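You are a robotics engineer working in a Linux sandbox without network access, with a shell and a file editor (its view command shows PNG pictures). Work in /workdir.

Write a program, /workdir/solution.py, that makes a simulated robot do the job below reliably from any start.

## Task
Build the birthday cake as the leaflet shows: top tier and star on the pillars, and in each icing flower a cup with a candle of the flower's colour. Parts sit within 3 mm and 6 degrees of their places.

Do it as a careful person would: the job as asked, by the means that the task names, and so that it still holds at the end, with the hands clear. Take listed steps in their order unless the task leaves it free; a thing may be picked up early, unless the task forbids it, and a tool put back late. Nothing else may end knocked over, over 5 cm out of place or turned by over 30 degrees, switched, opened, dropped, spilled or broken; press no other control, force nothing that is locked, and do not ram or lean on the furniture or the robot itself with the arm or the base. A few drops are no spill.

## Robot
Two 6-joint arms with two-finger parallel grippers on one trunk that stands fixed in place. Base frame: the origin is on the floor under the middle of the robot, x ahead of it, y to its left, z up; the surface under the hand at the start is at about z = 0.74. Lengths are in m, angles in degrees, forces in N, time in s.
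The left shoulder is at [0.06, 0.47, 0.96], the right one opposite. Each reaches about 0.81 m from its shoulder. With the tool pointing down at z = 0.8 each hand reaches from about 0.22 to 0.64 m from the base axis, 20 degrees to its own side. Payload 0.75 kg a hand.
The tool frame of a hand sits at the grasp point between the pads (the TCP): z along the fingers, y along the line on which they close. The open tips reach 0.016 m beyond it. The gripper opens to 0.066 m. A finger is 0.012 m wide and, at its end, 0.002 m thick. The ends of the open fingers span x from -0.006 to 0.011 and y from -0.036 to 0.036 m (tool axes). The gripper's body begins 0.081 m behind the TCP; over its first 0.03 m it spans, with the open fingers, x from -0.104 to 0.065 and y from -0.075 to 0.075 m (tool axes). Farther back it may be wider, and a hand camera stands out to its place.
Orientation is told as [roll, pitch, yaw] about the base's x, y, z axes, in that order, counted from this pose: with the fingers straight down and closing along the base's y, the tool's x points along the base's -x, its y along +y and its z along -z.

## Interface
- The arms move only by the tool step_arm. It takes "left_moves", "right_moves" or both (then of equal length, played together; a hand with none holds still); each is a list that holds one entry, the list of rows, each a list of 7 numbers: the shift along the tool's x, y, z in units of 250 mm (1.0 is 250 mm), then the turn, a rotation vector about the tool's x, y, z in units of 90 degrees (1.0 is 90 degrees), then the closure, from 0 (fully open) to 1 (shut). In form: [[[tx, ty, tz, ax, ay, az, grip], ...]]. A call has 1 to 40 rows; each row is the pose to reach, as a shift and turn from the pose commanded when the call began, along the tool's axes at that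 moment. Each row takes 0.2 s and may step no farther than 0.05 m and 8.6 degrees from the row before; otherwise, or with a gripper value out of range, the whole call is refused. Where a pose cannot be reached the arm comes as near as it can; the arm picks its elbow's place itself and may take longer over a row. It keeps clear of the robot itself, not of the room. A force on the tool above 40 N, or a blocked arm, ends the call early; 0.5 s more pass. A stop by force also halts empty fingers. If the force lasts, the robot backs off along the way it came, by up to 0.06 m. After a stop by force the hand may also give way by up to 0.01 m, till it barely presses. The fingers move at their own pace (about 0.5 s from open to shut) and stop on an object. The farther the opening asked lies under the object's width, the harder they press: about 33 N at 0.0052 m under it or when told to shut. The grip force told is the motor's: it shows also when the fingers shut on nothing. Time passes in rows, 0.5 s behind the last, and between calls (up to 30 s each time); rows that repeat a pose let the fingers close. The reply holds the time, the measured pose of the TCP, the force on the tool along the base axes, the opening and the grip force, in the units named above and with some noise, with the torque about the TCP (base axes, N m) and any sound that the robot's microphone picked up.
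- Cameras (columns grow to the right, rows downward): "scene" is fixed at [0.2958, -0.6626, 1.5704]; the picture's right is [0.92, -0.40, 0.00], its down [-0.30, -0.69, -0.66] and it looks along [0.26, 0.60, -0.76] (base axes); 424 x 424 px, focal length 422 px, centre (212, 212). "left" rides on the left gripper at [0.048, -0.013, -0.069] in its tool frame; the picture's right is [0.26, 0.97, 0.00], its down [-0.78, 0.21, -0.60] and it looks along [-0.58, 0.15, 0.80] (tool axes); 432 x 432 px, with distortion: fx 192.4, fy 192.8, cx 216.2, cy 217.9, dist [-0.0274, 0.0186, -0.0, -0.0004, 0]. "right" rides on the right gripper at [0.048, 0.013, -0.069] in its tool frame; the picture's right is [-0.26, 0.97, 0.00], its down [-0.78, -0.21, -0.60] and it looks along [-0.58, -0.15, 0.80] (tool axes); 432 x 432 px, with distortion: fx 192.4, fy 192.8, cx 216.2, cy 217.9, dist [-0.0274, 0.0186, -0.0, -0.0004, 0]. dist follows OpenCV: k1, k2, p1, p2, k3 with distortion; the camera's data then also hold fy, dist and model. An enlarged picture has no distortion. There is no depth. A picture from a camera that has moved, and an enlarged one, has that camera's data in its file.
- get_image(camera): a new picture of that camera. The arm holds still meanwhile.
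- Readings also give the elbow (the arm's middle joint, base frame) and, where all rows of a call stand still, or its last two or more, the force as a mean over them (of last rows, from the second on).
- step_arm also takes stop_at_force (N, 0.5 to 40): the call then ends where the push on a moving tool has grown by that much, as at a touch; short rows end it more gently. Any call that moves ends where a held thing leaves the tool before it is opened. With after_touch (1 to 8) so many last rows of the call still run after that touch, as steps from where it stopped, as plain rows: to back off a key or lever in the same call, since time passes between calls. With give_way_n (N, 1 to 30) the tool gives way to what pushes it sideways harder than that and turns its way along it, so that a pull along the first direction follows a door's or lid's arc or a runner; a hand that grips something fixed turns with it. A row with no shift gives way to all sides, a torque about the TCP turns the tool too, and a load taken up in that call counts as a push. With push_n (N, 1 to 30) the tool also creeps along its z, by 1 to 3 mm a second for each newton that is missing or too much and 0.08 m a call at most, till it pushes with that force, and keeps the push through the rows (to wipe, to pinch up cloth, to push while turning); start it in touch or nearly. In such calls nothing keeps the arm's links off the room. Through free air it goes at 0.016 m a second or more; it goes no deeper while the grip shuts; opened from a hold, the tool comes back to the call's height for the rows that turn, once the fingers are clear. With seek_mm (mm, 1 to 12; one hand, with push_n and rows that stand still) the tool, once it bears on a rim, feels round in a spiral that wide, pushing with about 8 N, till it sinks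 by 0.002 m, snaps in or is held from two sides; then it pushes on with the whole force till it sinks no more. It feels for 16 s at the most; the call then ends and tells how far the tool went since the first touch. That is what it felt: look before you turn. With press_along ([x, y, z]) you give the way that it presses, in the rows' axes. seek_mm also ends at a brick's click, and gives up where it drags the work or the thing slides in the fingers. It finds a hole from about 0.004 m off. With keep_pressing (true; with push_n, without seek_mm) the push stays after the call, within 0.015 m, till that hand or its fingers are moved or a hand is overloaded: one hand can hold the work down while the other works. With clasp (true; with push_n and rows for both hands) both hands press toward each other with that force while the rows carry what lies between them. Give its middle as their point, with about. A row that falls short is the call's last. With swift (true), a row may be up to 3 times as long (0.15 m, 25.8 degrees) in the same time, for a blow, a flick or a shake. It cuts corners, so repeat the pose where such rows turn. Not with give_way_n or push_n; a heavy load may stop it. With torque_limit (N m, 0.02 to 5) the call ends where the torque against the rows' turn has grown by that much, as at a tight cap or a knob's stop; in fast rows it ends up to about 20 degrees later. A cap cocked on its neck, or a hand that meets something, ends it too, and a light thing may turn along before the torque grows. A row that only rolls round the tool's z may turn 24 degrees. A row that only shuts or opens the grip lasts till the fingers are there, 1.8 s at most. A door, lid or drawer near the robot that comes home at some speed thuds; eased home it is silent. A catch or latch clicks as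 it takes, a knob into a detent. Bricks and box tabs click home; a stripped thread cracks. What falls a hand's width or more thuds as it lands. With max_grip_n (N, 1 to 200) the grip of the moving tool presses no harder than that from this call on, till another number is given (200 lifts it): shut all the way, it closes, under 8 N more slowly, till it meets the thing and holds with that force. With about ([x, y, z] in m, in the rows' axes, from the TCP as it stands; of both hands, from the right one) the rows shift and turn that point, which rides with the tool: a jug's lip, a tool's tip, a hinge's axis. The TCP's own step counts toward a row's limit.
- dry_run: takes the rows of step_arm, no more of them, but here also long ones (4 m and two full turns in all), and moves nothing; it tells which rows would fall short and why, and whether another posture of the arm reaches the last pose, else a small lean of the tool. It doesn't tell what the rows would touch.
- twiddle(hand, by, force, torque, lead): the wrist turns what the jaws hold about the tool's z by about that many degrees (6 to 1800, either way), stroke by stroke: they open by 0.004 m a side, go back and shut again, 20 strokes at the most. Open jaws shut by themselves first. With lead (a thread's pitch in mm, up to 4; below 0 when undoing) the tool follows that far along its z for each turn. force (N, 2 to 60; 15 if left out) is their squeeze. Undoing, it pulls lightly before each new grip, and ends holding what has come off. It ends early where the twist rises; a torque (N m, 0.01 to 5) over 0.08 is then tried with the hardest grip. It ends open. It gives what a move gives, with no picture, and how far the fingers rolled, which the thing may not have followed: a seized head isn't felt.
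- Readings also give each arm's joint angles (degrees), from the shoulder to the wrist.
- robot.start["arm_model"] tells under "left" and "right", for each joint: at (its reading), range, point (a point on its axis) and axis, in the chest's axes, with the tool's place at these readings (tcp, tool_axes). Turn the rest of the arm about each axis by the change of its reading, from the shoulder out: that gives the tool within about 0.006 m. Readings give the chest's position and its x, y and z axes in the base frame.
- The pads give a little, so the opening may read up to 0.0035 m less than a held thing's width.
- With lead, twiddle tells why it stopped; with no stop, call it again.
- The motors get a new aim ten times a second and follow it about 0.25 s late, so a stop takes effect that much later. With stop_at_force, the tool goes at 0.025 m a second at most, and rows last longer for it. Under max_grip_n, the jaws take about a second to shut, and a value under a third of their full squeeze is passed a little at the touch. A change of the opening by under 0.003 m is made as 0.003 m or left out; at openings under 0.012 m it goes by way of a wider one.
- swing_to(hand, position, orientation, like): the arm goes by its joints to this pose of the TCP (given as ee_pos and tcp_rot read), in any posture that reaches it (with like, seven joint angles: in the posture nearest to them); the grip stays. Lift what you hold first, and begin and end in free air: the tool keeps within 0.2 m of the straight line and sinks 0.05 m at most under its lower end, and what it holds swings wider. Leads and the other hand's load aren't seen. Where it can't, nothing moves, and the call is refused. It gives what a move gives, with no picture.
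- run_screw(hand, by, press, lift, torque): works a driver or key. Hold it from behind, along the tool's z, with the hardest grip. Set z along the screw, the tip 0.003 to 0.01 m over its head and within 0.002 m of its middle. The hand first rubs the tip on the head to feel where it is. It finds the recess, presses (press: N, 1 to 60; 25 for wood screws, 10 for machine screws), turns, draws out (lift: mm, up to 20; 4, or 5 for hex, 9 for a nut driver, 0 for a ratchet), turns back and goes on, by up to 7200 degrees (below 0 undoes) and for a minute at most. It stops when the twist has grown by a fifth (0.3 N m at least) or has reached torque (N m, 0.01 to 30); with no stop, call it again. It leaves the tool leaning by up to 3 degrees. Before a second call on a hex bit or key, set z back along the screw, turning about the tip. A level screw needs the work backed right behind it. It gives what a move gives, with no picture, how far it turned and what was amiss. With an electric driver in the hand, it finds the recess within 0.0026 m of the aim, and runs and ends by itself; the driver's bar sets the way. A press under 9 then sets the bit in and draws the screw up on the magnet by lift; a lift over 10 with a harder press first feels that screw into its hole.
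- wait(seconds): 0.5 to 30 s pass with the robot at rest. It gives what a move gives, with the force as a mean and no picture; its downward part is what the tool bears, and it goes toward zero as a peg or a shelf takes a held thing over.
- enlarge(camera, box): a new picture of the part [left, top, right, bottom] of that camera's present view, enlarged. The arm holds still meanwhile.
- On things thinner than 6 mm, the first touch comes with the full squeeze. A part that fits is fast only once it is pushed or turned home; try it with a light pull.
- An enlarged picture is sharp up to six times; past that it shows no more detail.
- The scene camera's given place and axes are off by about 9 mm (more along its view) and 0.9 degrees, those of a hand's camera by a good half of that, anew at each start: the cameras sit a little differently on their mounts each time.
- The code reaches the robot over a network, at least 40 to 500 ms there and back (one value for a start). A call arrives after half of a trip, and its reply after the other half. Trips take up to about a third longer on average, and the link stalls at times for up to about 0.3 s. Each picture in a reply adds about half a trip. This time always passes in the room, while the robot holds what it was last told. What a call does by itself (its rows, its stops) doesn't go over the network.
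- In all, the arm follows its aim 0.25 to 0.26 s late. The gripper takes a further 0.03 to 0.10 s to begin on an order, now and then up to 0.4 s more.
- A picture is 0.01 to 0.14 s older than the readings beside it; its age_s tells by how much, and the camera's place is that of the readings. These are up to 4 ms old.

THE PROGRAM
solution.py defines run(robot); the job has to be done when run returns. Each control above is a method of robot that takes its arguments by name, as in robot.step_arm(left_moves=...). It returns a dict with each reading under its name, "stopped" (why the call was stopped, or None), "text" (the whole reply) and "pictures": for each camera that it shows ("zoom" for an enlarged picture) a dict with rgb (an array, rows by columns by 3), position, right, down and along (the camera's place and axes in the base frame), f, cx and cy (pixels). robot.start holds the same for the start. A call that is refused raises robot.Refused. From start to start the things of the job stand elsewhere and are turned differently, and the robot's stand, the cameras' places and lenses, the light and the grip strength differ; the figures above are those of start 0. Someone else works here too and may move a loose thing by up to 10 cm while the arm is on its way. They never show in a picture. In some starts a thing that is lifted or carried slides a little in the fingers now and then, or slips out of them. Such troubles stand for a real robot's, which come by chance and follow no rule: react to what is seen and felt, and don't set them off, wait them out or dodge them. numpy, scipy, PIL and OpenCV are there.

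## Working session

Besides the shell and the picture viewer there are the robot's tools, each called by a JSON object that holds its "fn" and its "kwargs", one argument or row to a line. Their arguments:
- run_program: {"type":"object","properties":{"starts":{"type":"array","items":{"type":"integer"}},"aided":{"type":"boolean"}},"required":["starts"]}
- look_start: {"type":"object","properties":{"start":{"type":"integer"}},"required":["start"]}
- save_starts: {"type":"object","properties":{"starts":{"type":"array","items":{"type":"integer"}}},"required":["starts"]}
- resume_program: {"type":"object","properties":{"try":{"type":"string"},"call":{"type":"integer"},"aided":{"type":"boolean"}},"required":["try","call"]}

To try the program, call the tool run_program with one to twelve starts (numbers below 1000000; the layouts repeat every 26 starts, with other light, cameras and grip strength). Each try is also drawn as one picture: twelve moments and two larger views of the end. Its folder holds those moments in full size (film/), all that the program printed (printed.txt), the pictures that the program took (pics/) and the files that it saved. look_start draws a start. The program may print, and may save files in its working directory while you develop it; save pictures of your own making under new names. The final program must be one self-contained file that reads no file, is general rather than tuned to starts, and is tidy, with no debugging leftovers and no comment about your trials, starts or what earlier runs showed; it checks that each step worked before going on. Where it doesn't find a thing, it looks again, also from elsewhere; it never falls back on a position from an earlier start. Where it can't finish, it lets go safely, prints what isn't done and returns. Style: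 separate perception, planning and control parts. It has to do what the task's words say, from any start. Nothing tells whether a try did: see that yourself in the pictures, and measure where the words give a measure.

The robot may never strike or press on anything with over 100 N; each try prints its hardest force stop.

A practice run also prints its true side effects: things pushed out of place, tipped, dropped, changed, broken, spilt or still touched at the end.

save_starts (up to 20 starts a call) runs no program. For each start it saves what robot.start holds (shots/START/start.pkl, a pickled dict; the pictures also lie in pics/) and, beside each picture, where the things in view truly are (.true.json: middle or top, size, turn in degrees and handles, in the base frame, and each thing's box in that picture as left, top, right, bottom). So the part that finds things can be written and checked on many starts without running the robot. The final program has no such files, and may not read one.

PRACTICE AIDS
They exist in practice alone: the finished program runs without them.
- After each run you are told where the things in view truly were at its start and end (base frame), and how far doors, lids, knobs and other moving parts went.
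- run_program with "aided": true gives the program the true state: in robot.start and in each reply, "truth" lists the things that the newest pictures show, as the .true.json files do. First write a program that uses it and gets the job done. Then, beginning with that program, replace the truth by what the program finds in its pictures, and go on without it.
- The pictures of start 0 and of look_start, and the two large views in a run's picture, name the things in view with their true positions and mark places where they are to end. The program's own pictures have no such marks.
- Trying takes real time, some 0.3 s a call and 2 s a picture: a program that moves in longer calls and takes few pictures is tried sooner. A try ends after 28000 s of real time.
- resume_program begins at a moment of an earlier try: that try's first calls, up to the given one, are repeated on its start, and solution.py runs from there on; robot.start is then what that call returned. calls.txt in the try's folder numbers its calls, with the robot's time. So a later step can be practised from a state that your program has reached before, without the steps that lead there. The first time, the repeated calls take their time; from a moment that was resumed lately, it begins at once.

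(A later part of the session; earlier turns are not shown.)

View /tmp/end_a.png

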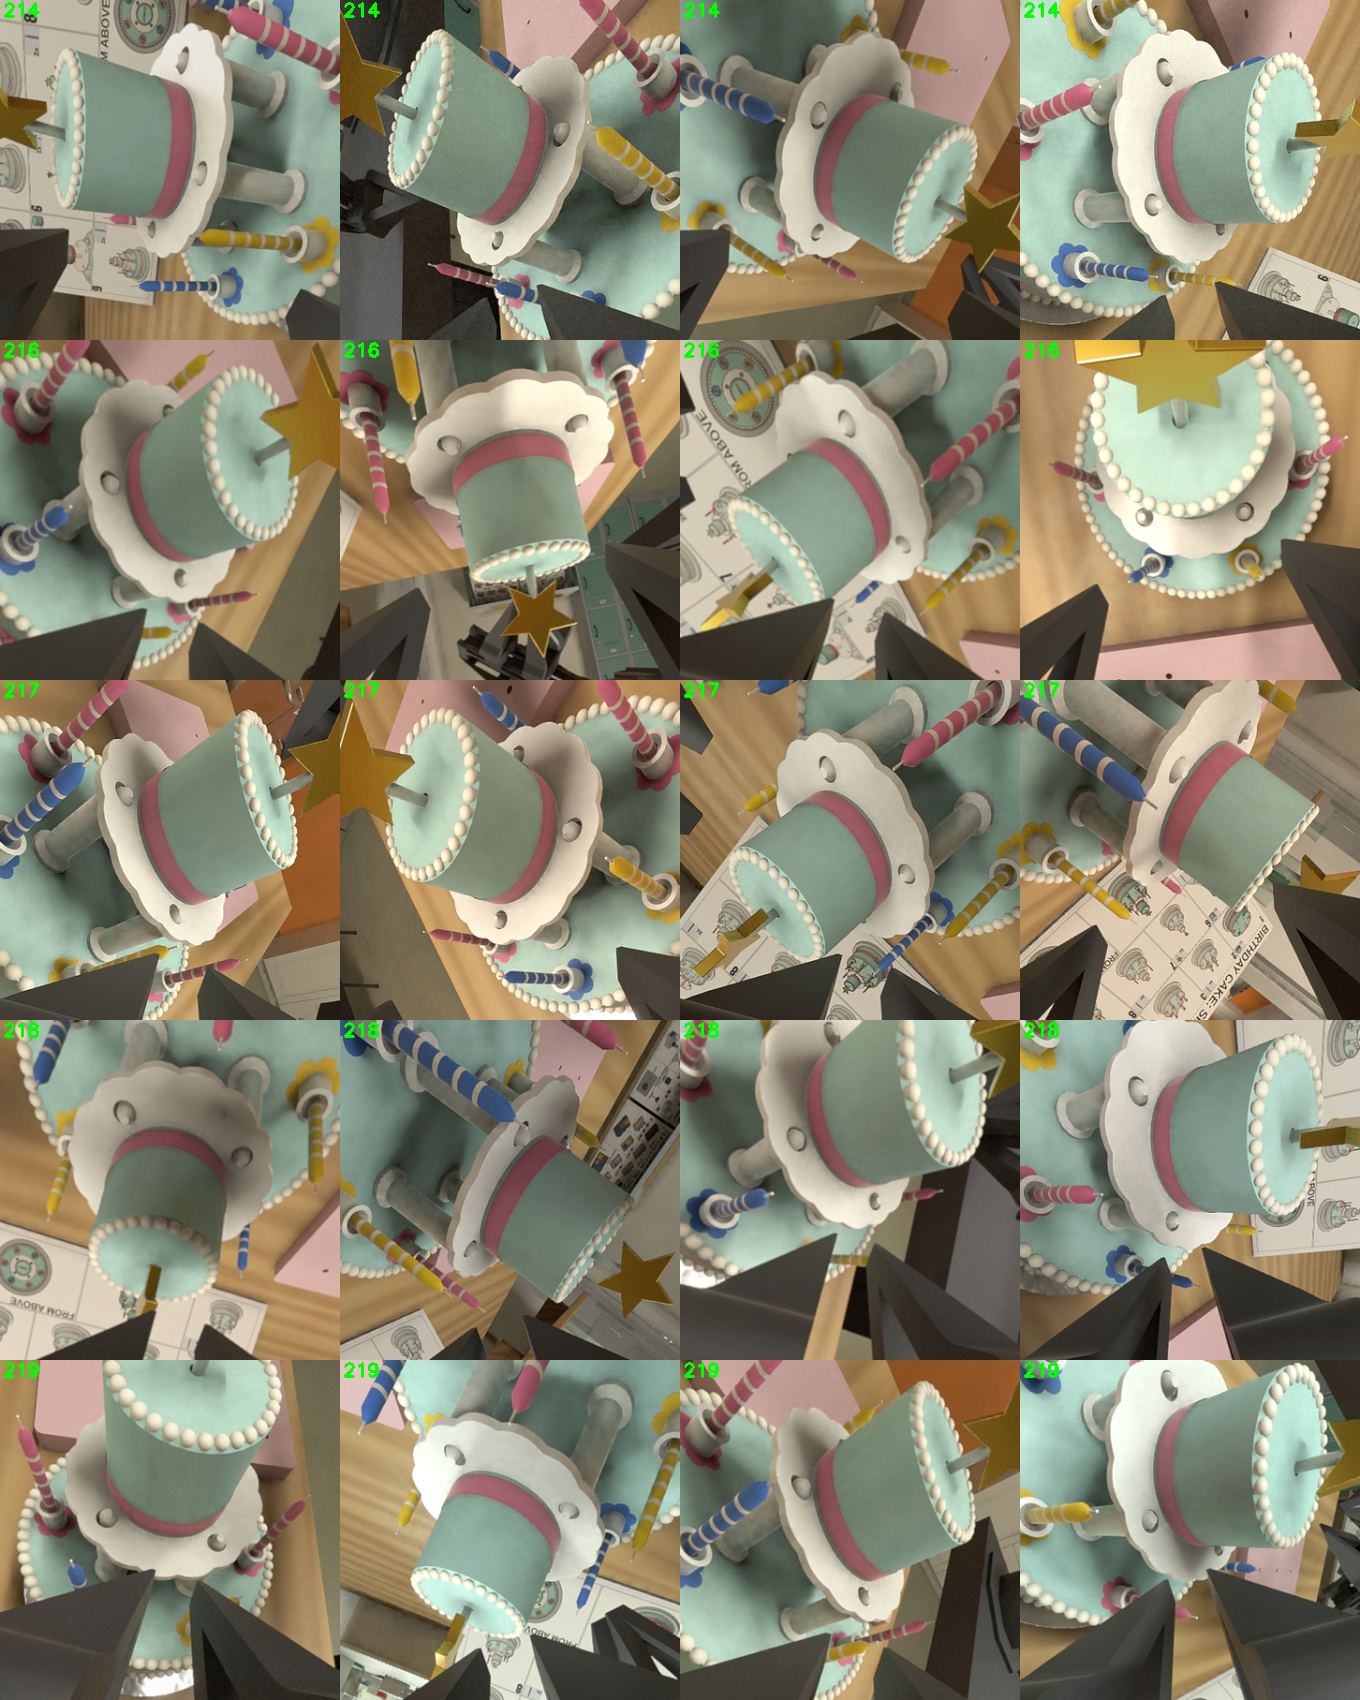

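View /tmp/end_b.png

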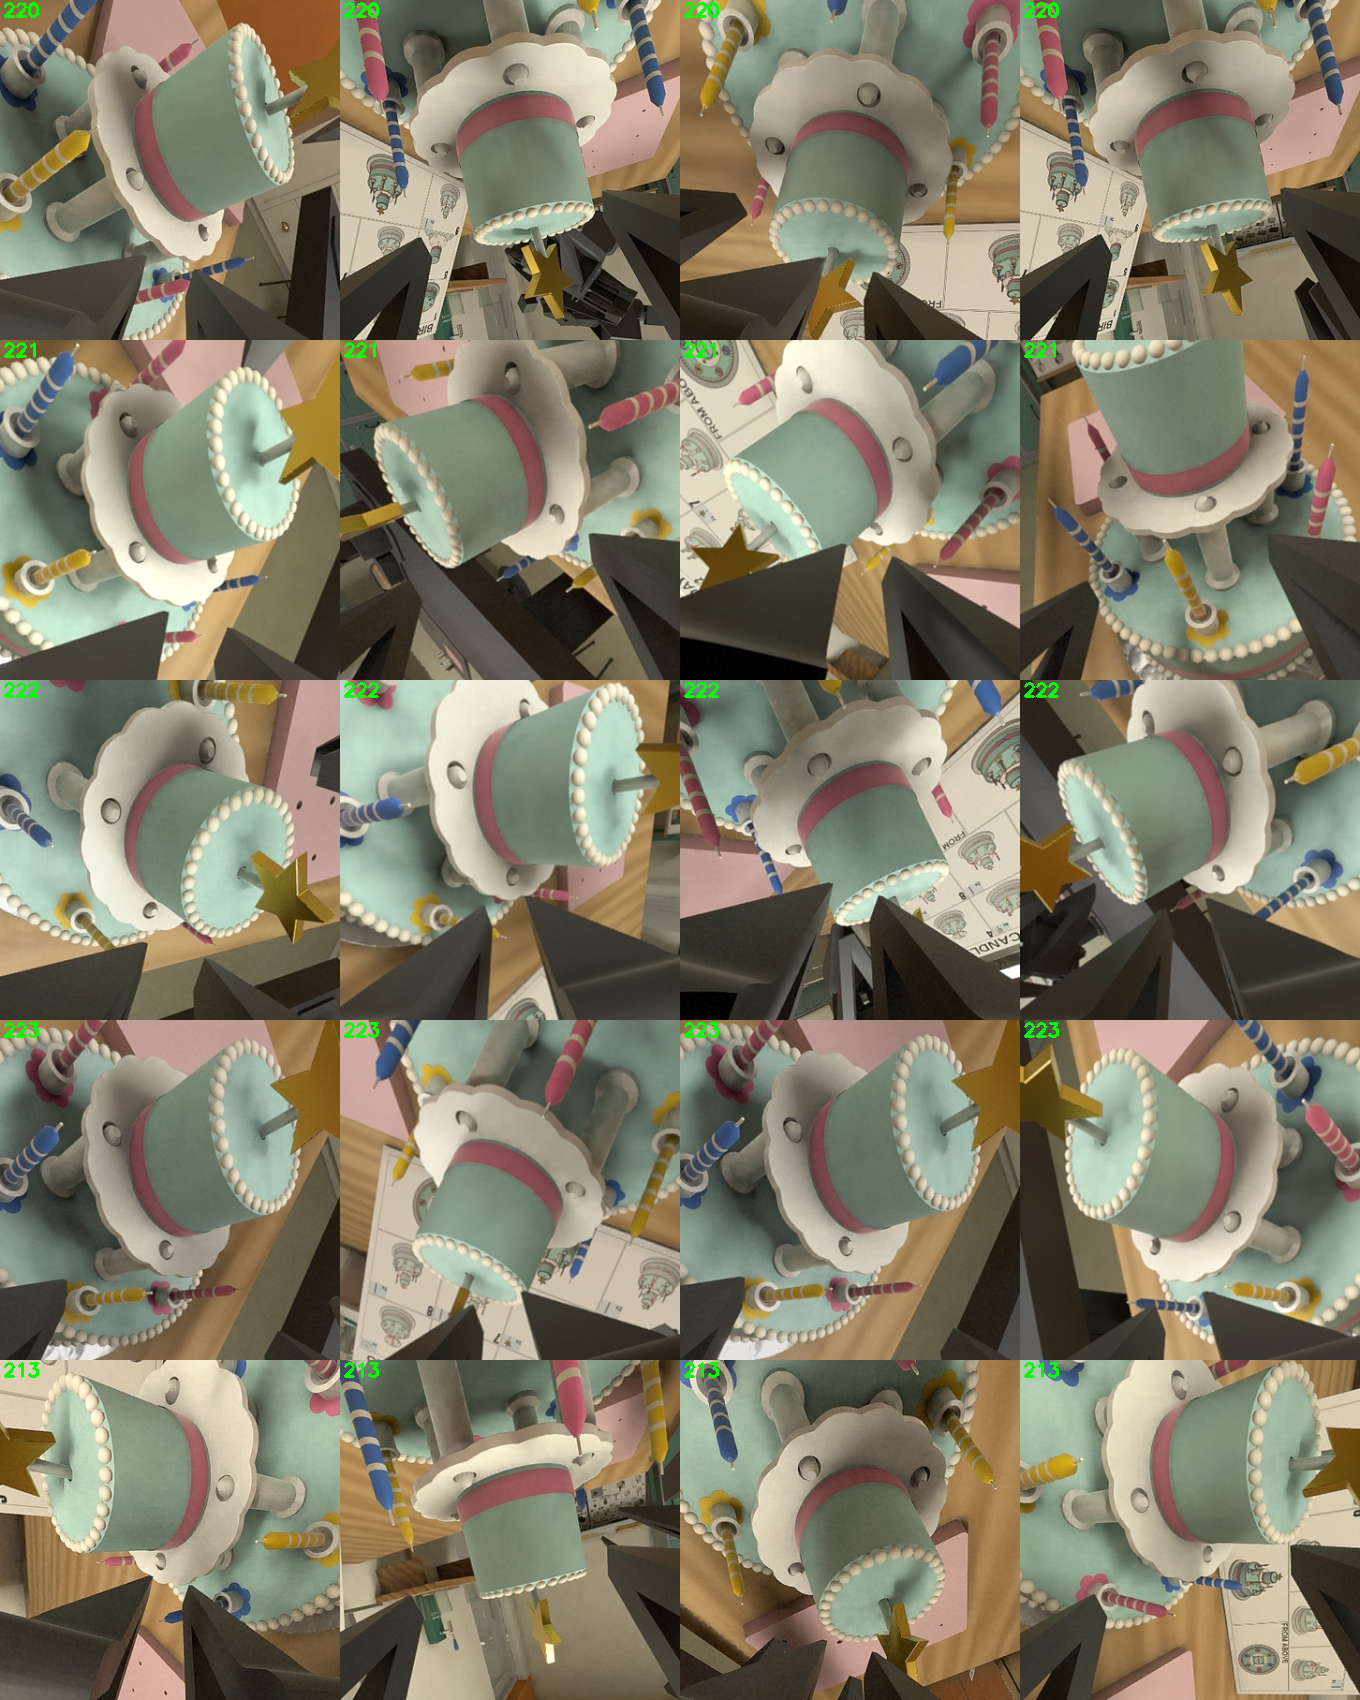

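```bash
cd /workdir; cmp solution.py runs/092_start223/solution.py && echo "identical to the file that ran"; grep -n "^import\|^from" solution.py; echo ---; grep -n -i "truth\|pickle\|json\|debug\|TODO\|LOG(\|CHECKPOINT\|imwrite\|np\.load\|np\.save\|[^._a-z]open(\|trial\|layout\|earlier run\|start [0-9]" solution.py; echo ---; grep -n "print(" solution.py; echo ---; grep -n -A1 "^# ====" solution.py | grep -v "====\|^--\|^[0-9]*-$"; echo ---; for d in runs/092_*; do echo "${d##*start}: $(grep -c 'slipped' $d/printed.txt) slipped, $(grep -c 'no longer where' $d/printed.txt) moved, $(tail -1 $d/printed.txt)"; done
```

```text
identical to the file that ran
6:import contextlib
7:import functools
8:import itertools
10:import cv2
11:import numpy as np
12:from scipy.optimize import least_squares
13:from scipy.spatial.transform import Rotation
---
981:    logs = np.log(colours[view.contains(pixels, 20) & (colours.max(1) > 55) & (colours.max(1) < 250)] + 6)
994:    red, green, blue = np.moveaxis(np.log(colours + 6), -1, 0)
2301:    def open(self, arm, opening):
2381:    def open(self, arm, opening):
---
1066:    def footprint(self, things):
1160:    on_board = mosaic.footprint(world.named("board"))
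2919:        print(f"Setback: {trouble}.")
3037:        print(f"Not done: {', '.join(undone)}." if undone else "The cake is built.")
---
26-# Geometry
223-# Models of the things (dimensions are written in millimetres)
748-# Perception: pictures, and fitting models to their edges
967-# Perception: finding things by their colours, and calibrating the arms on the cake
1378-# Planning: room for the arm, ways through the air, viewpoints and grasps
1590-# Planning: how a part is taken and put, and how the cake is brought within reach
2014-# Control: the arms with their soft, sticking joints, and their cameras
2331-# The job: getting about, and looking for things
2731-# The job: handling the parts and the cake
---
212: 0 slipped, 1 moved, Not done: cup, yellow candle.
213: 0 slipped, 0 moved, The cake is built.
214: 0 slipped, 2 moved, The cake is built.
215: 0 slipped, 1 moved, Not done: cup, yellow candle.
216: 0 slipped, 0 moved, The cake is built.
217: 0 slipped, 0 moved, The cake is built.
218: 0 slipped, 1 moved, The cake is built.
219: 0 slipped, 0 moved, The cake is built.
220: 0 slipped, 2 moved, The cake is built.
221: 0 slipped, 0 moved, The cake is built.
222: 0 slipped, 1 moved, The cake is built.
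223: 0 slipped, 0 moved, The cake is built.
```

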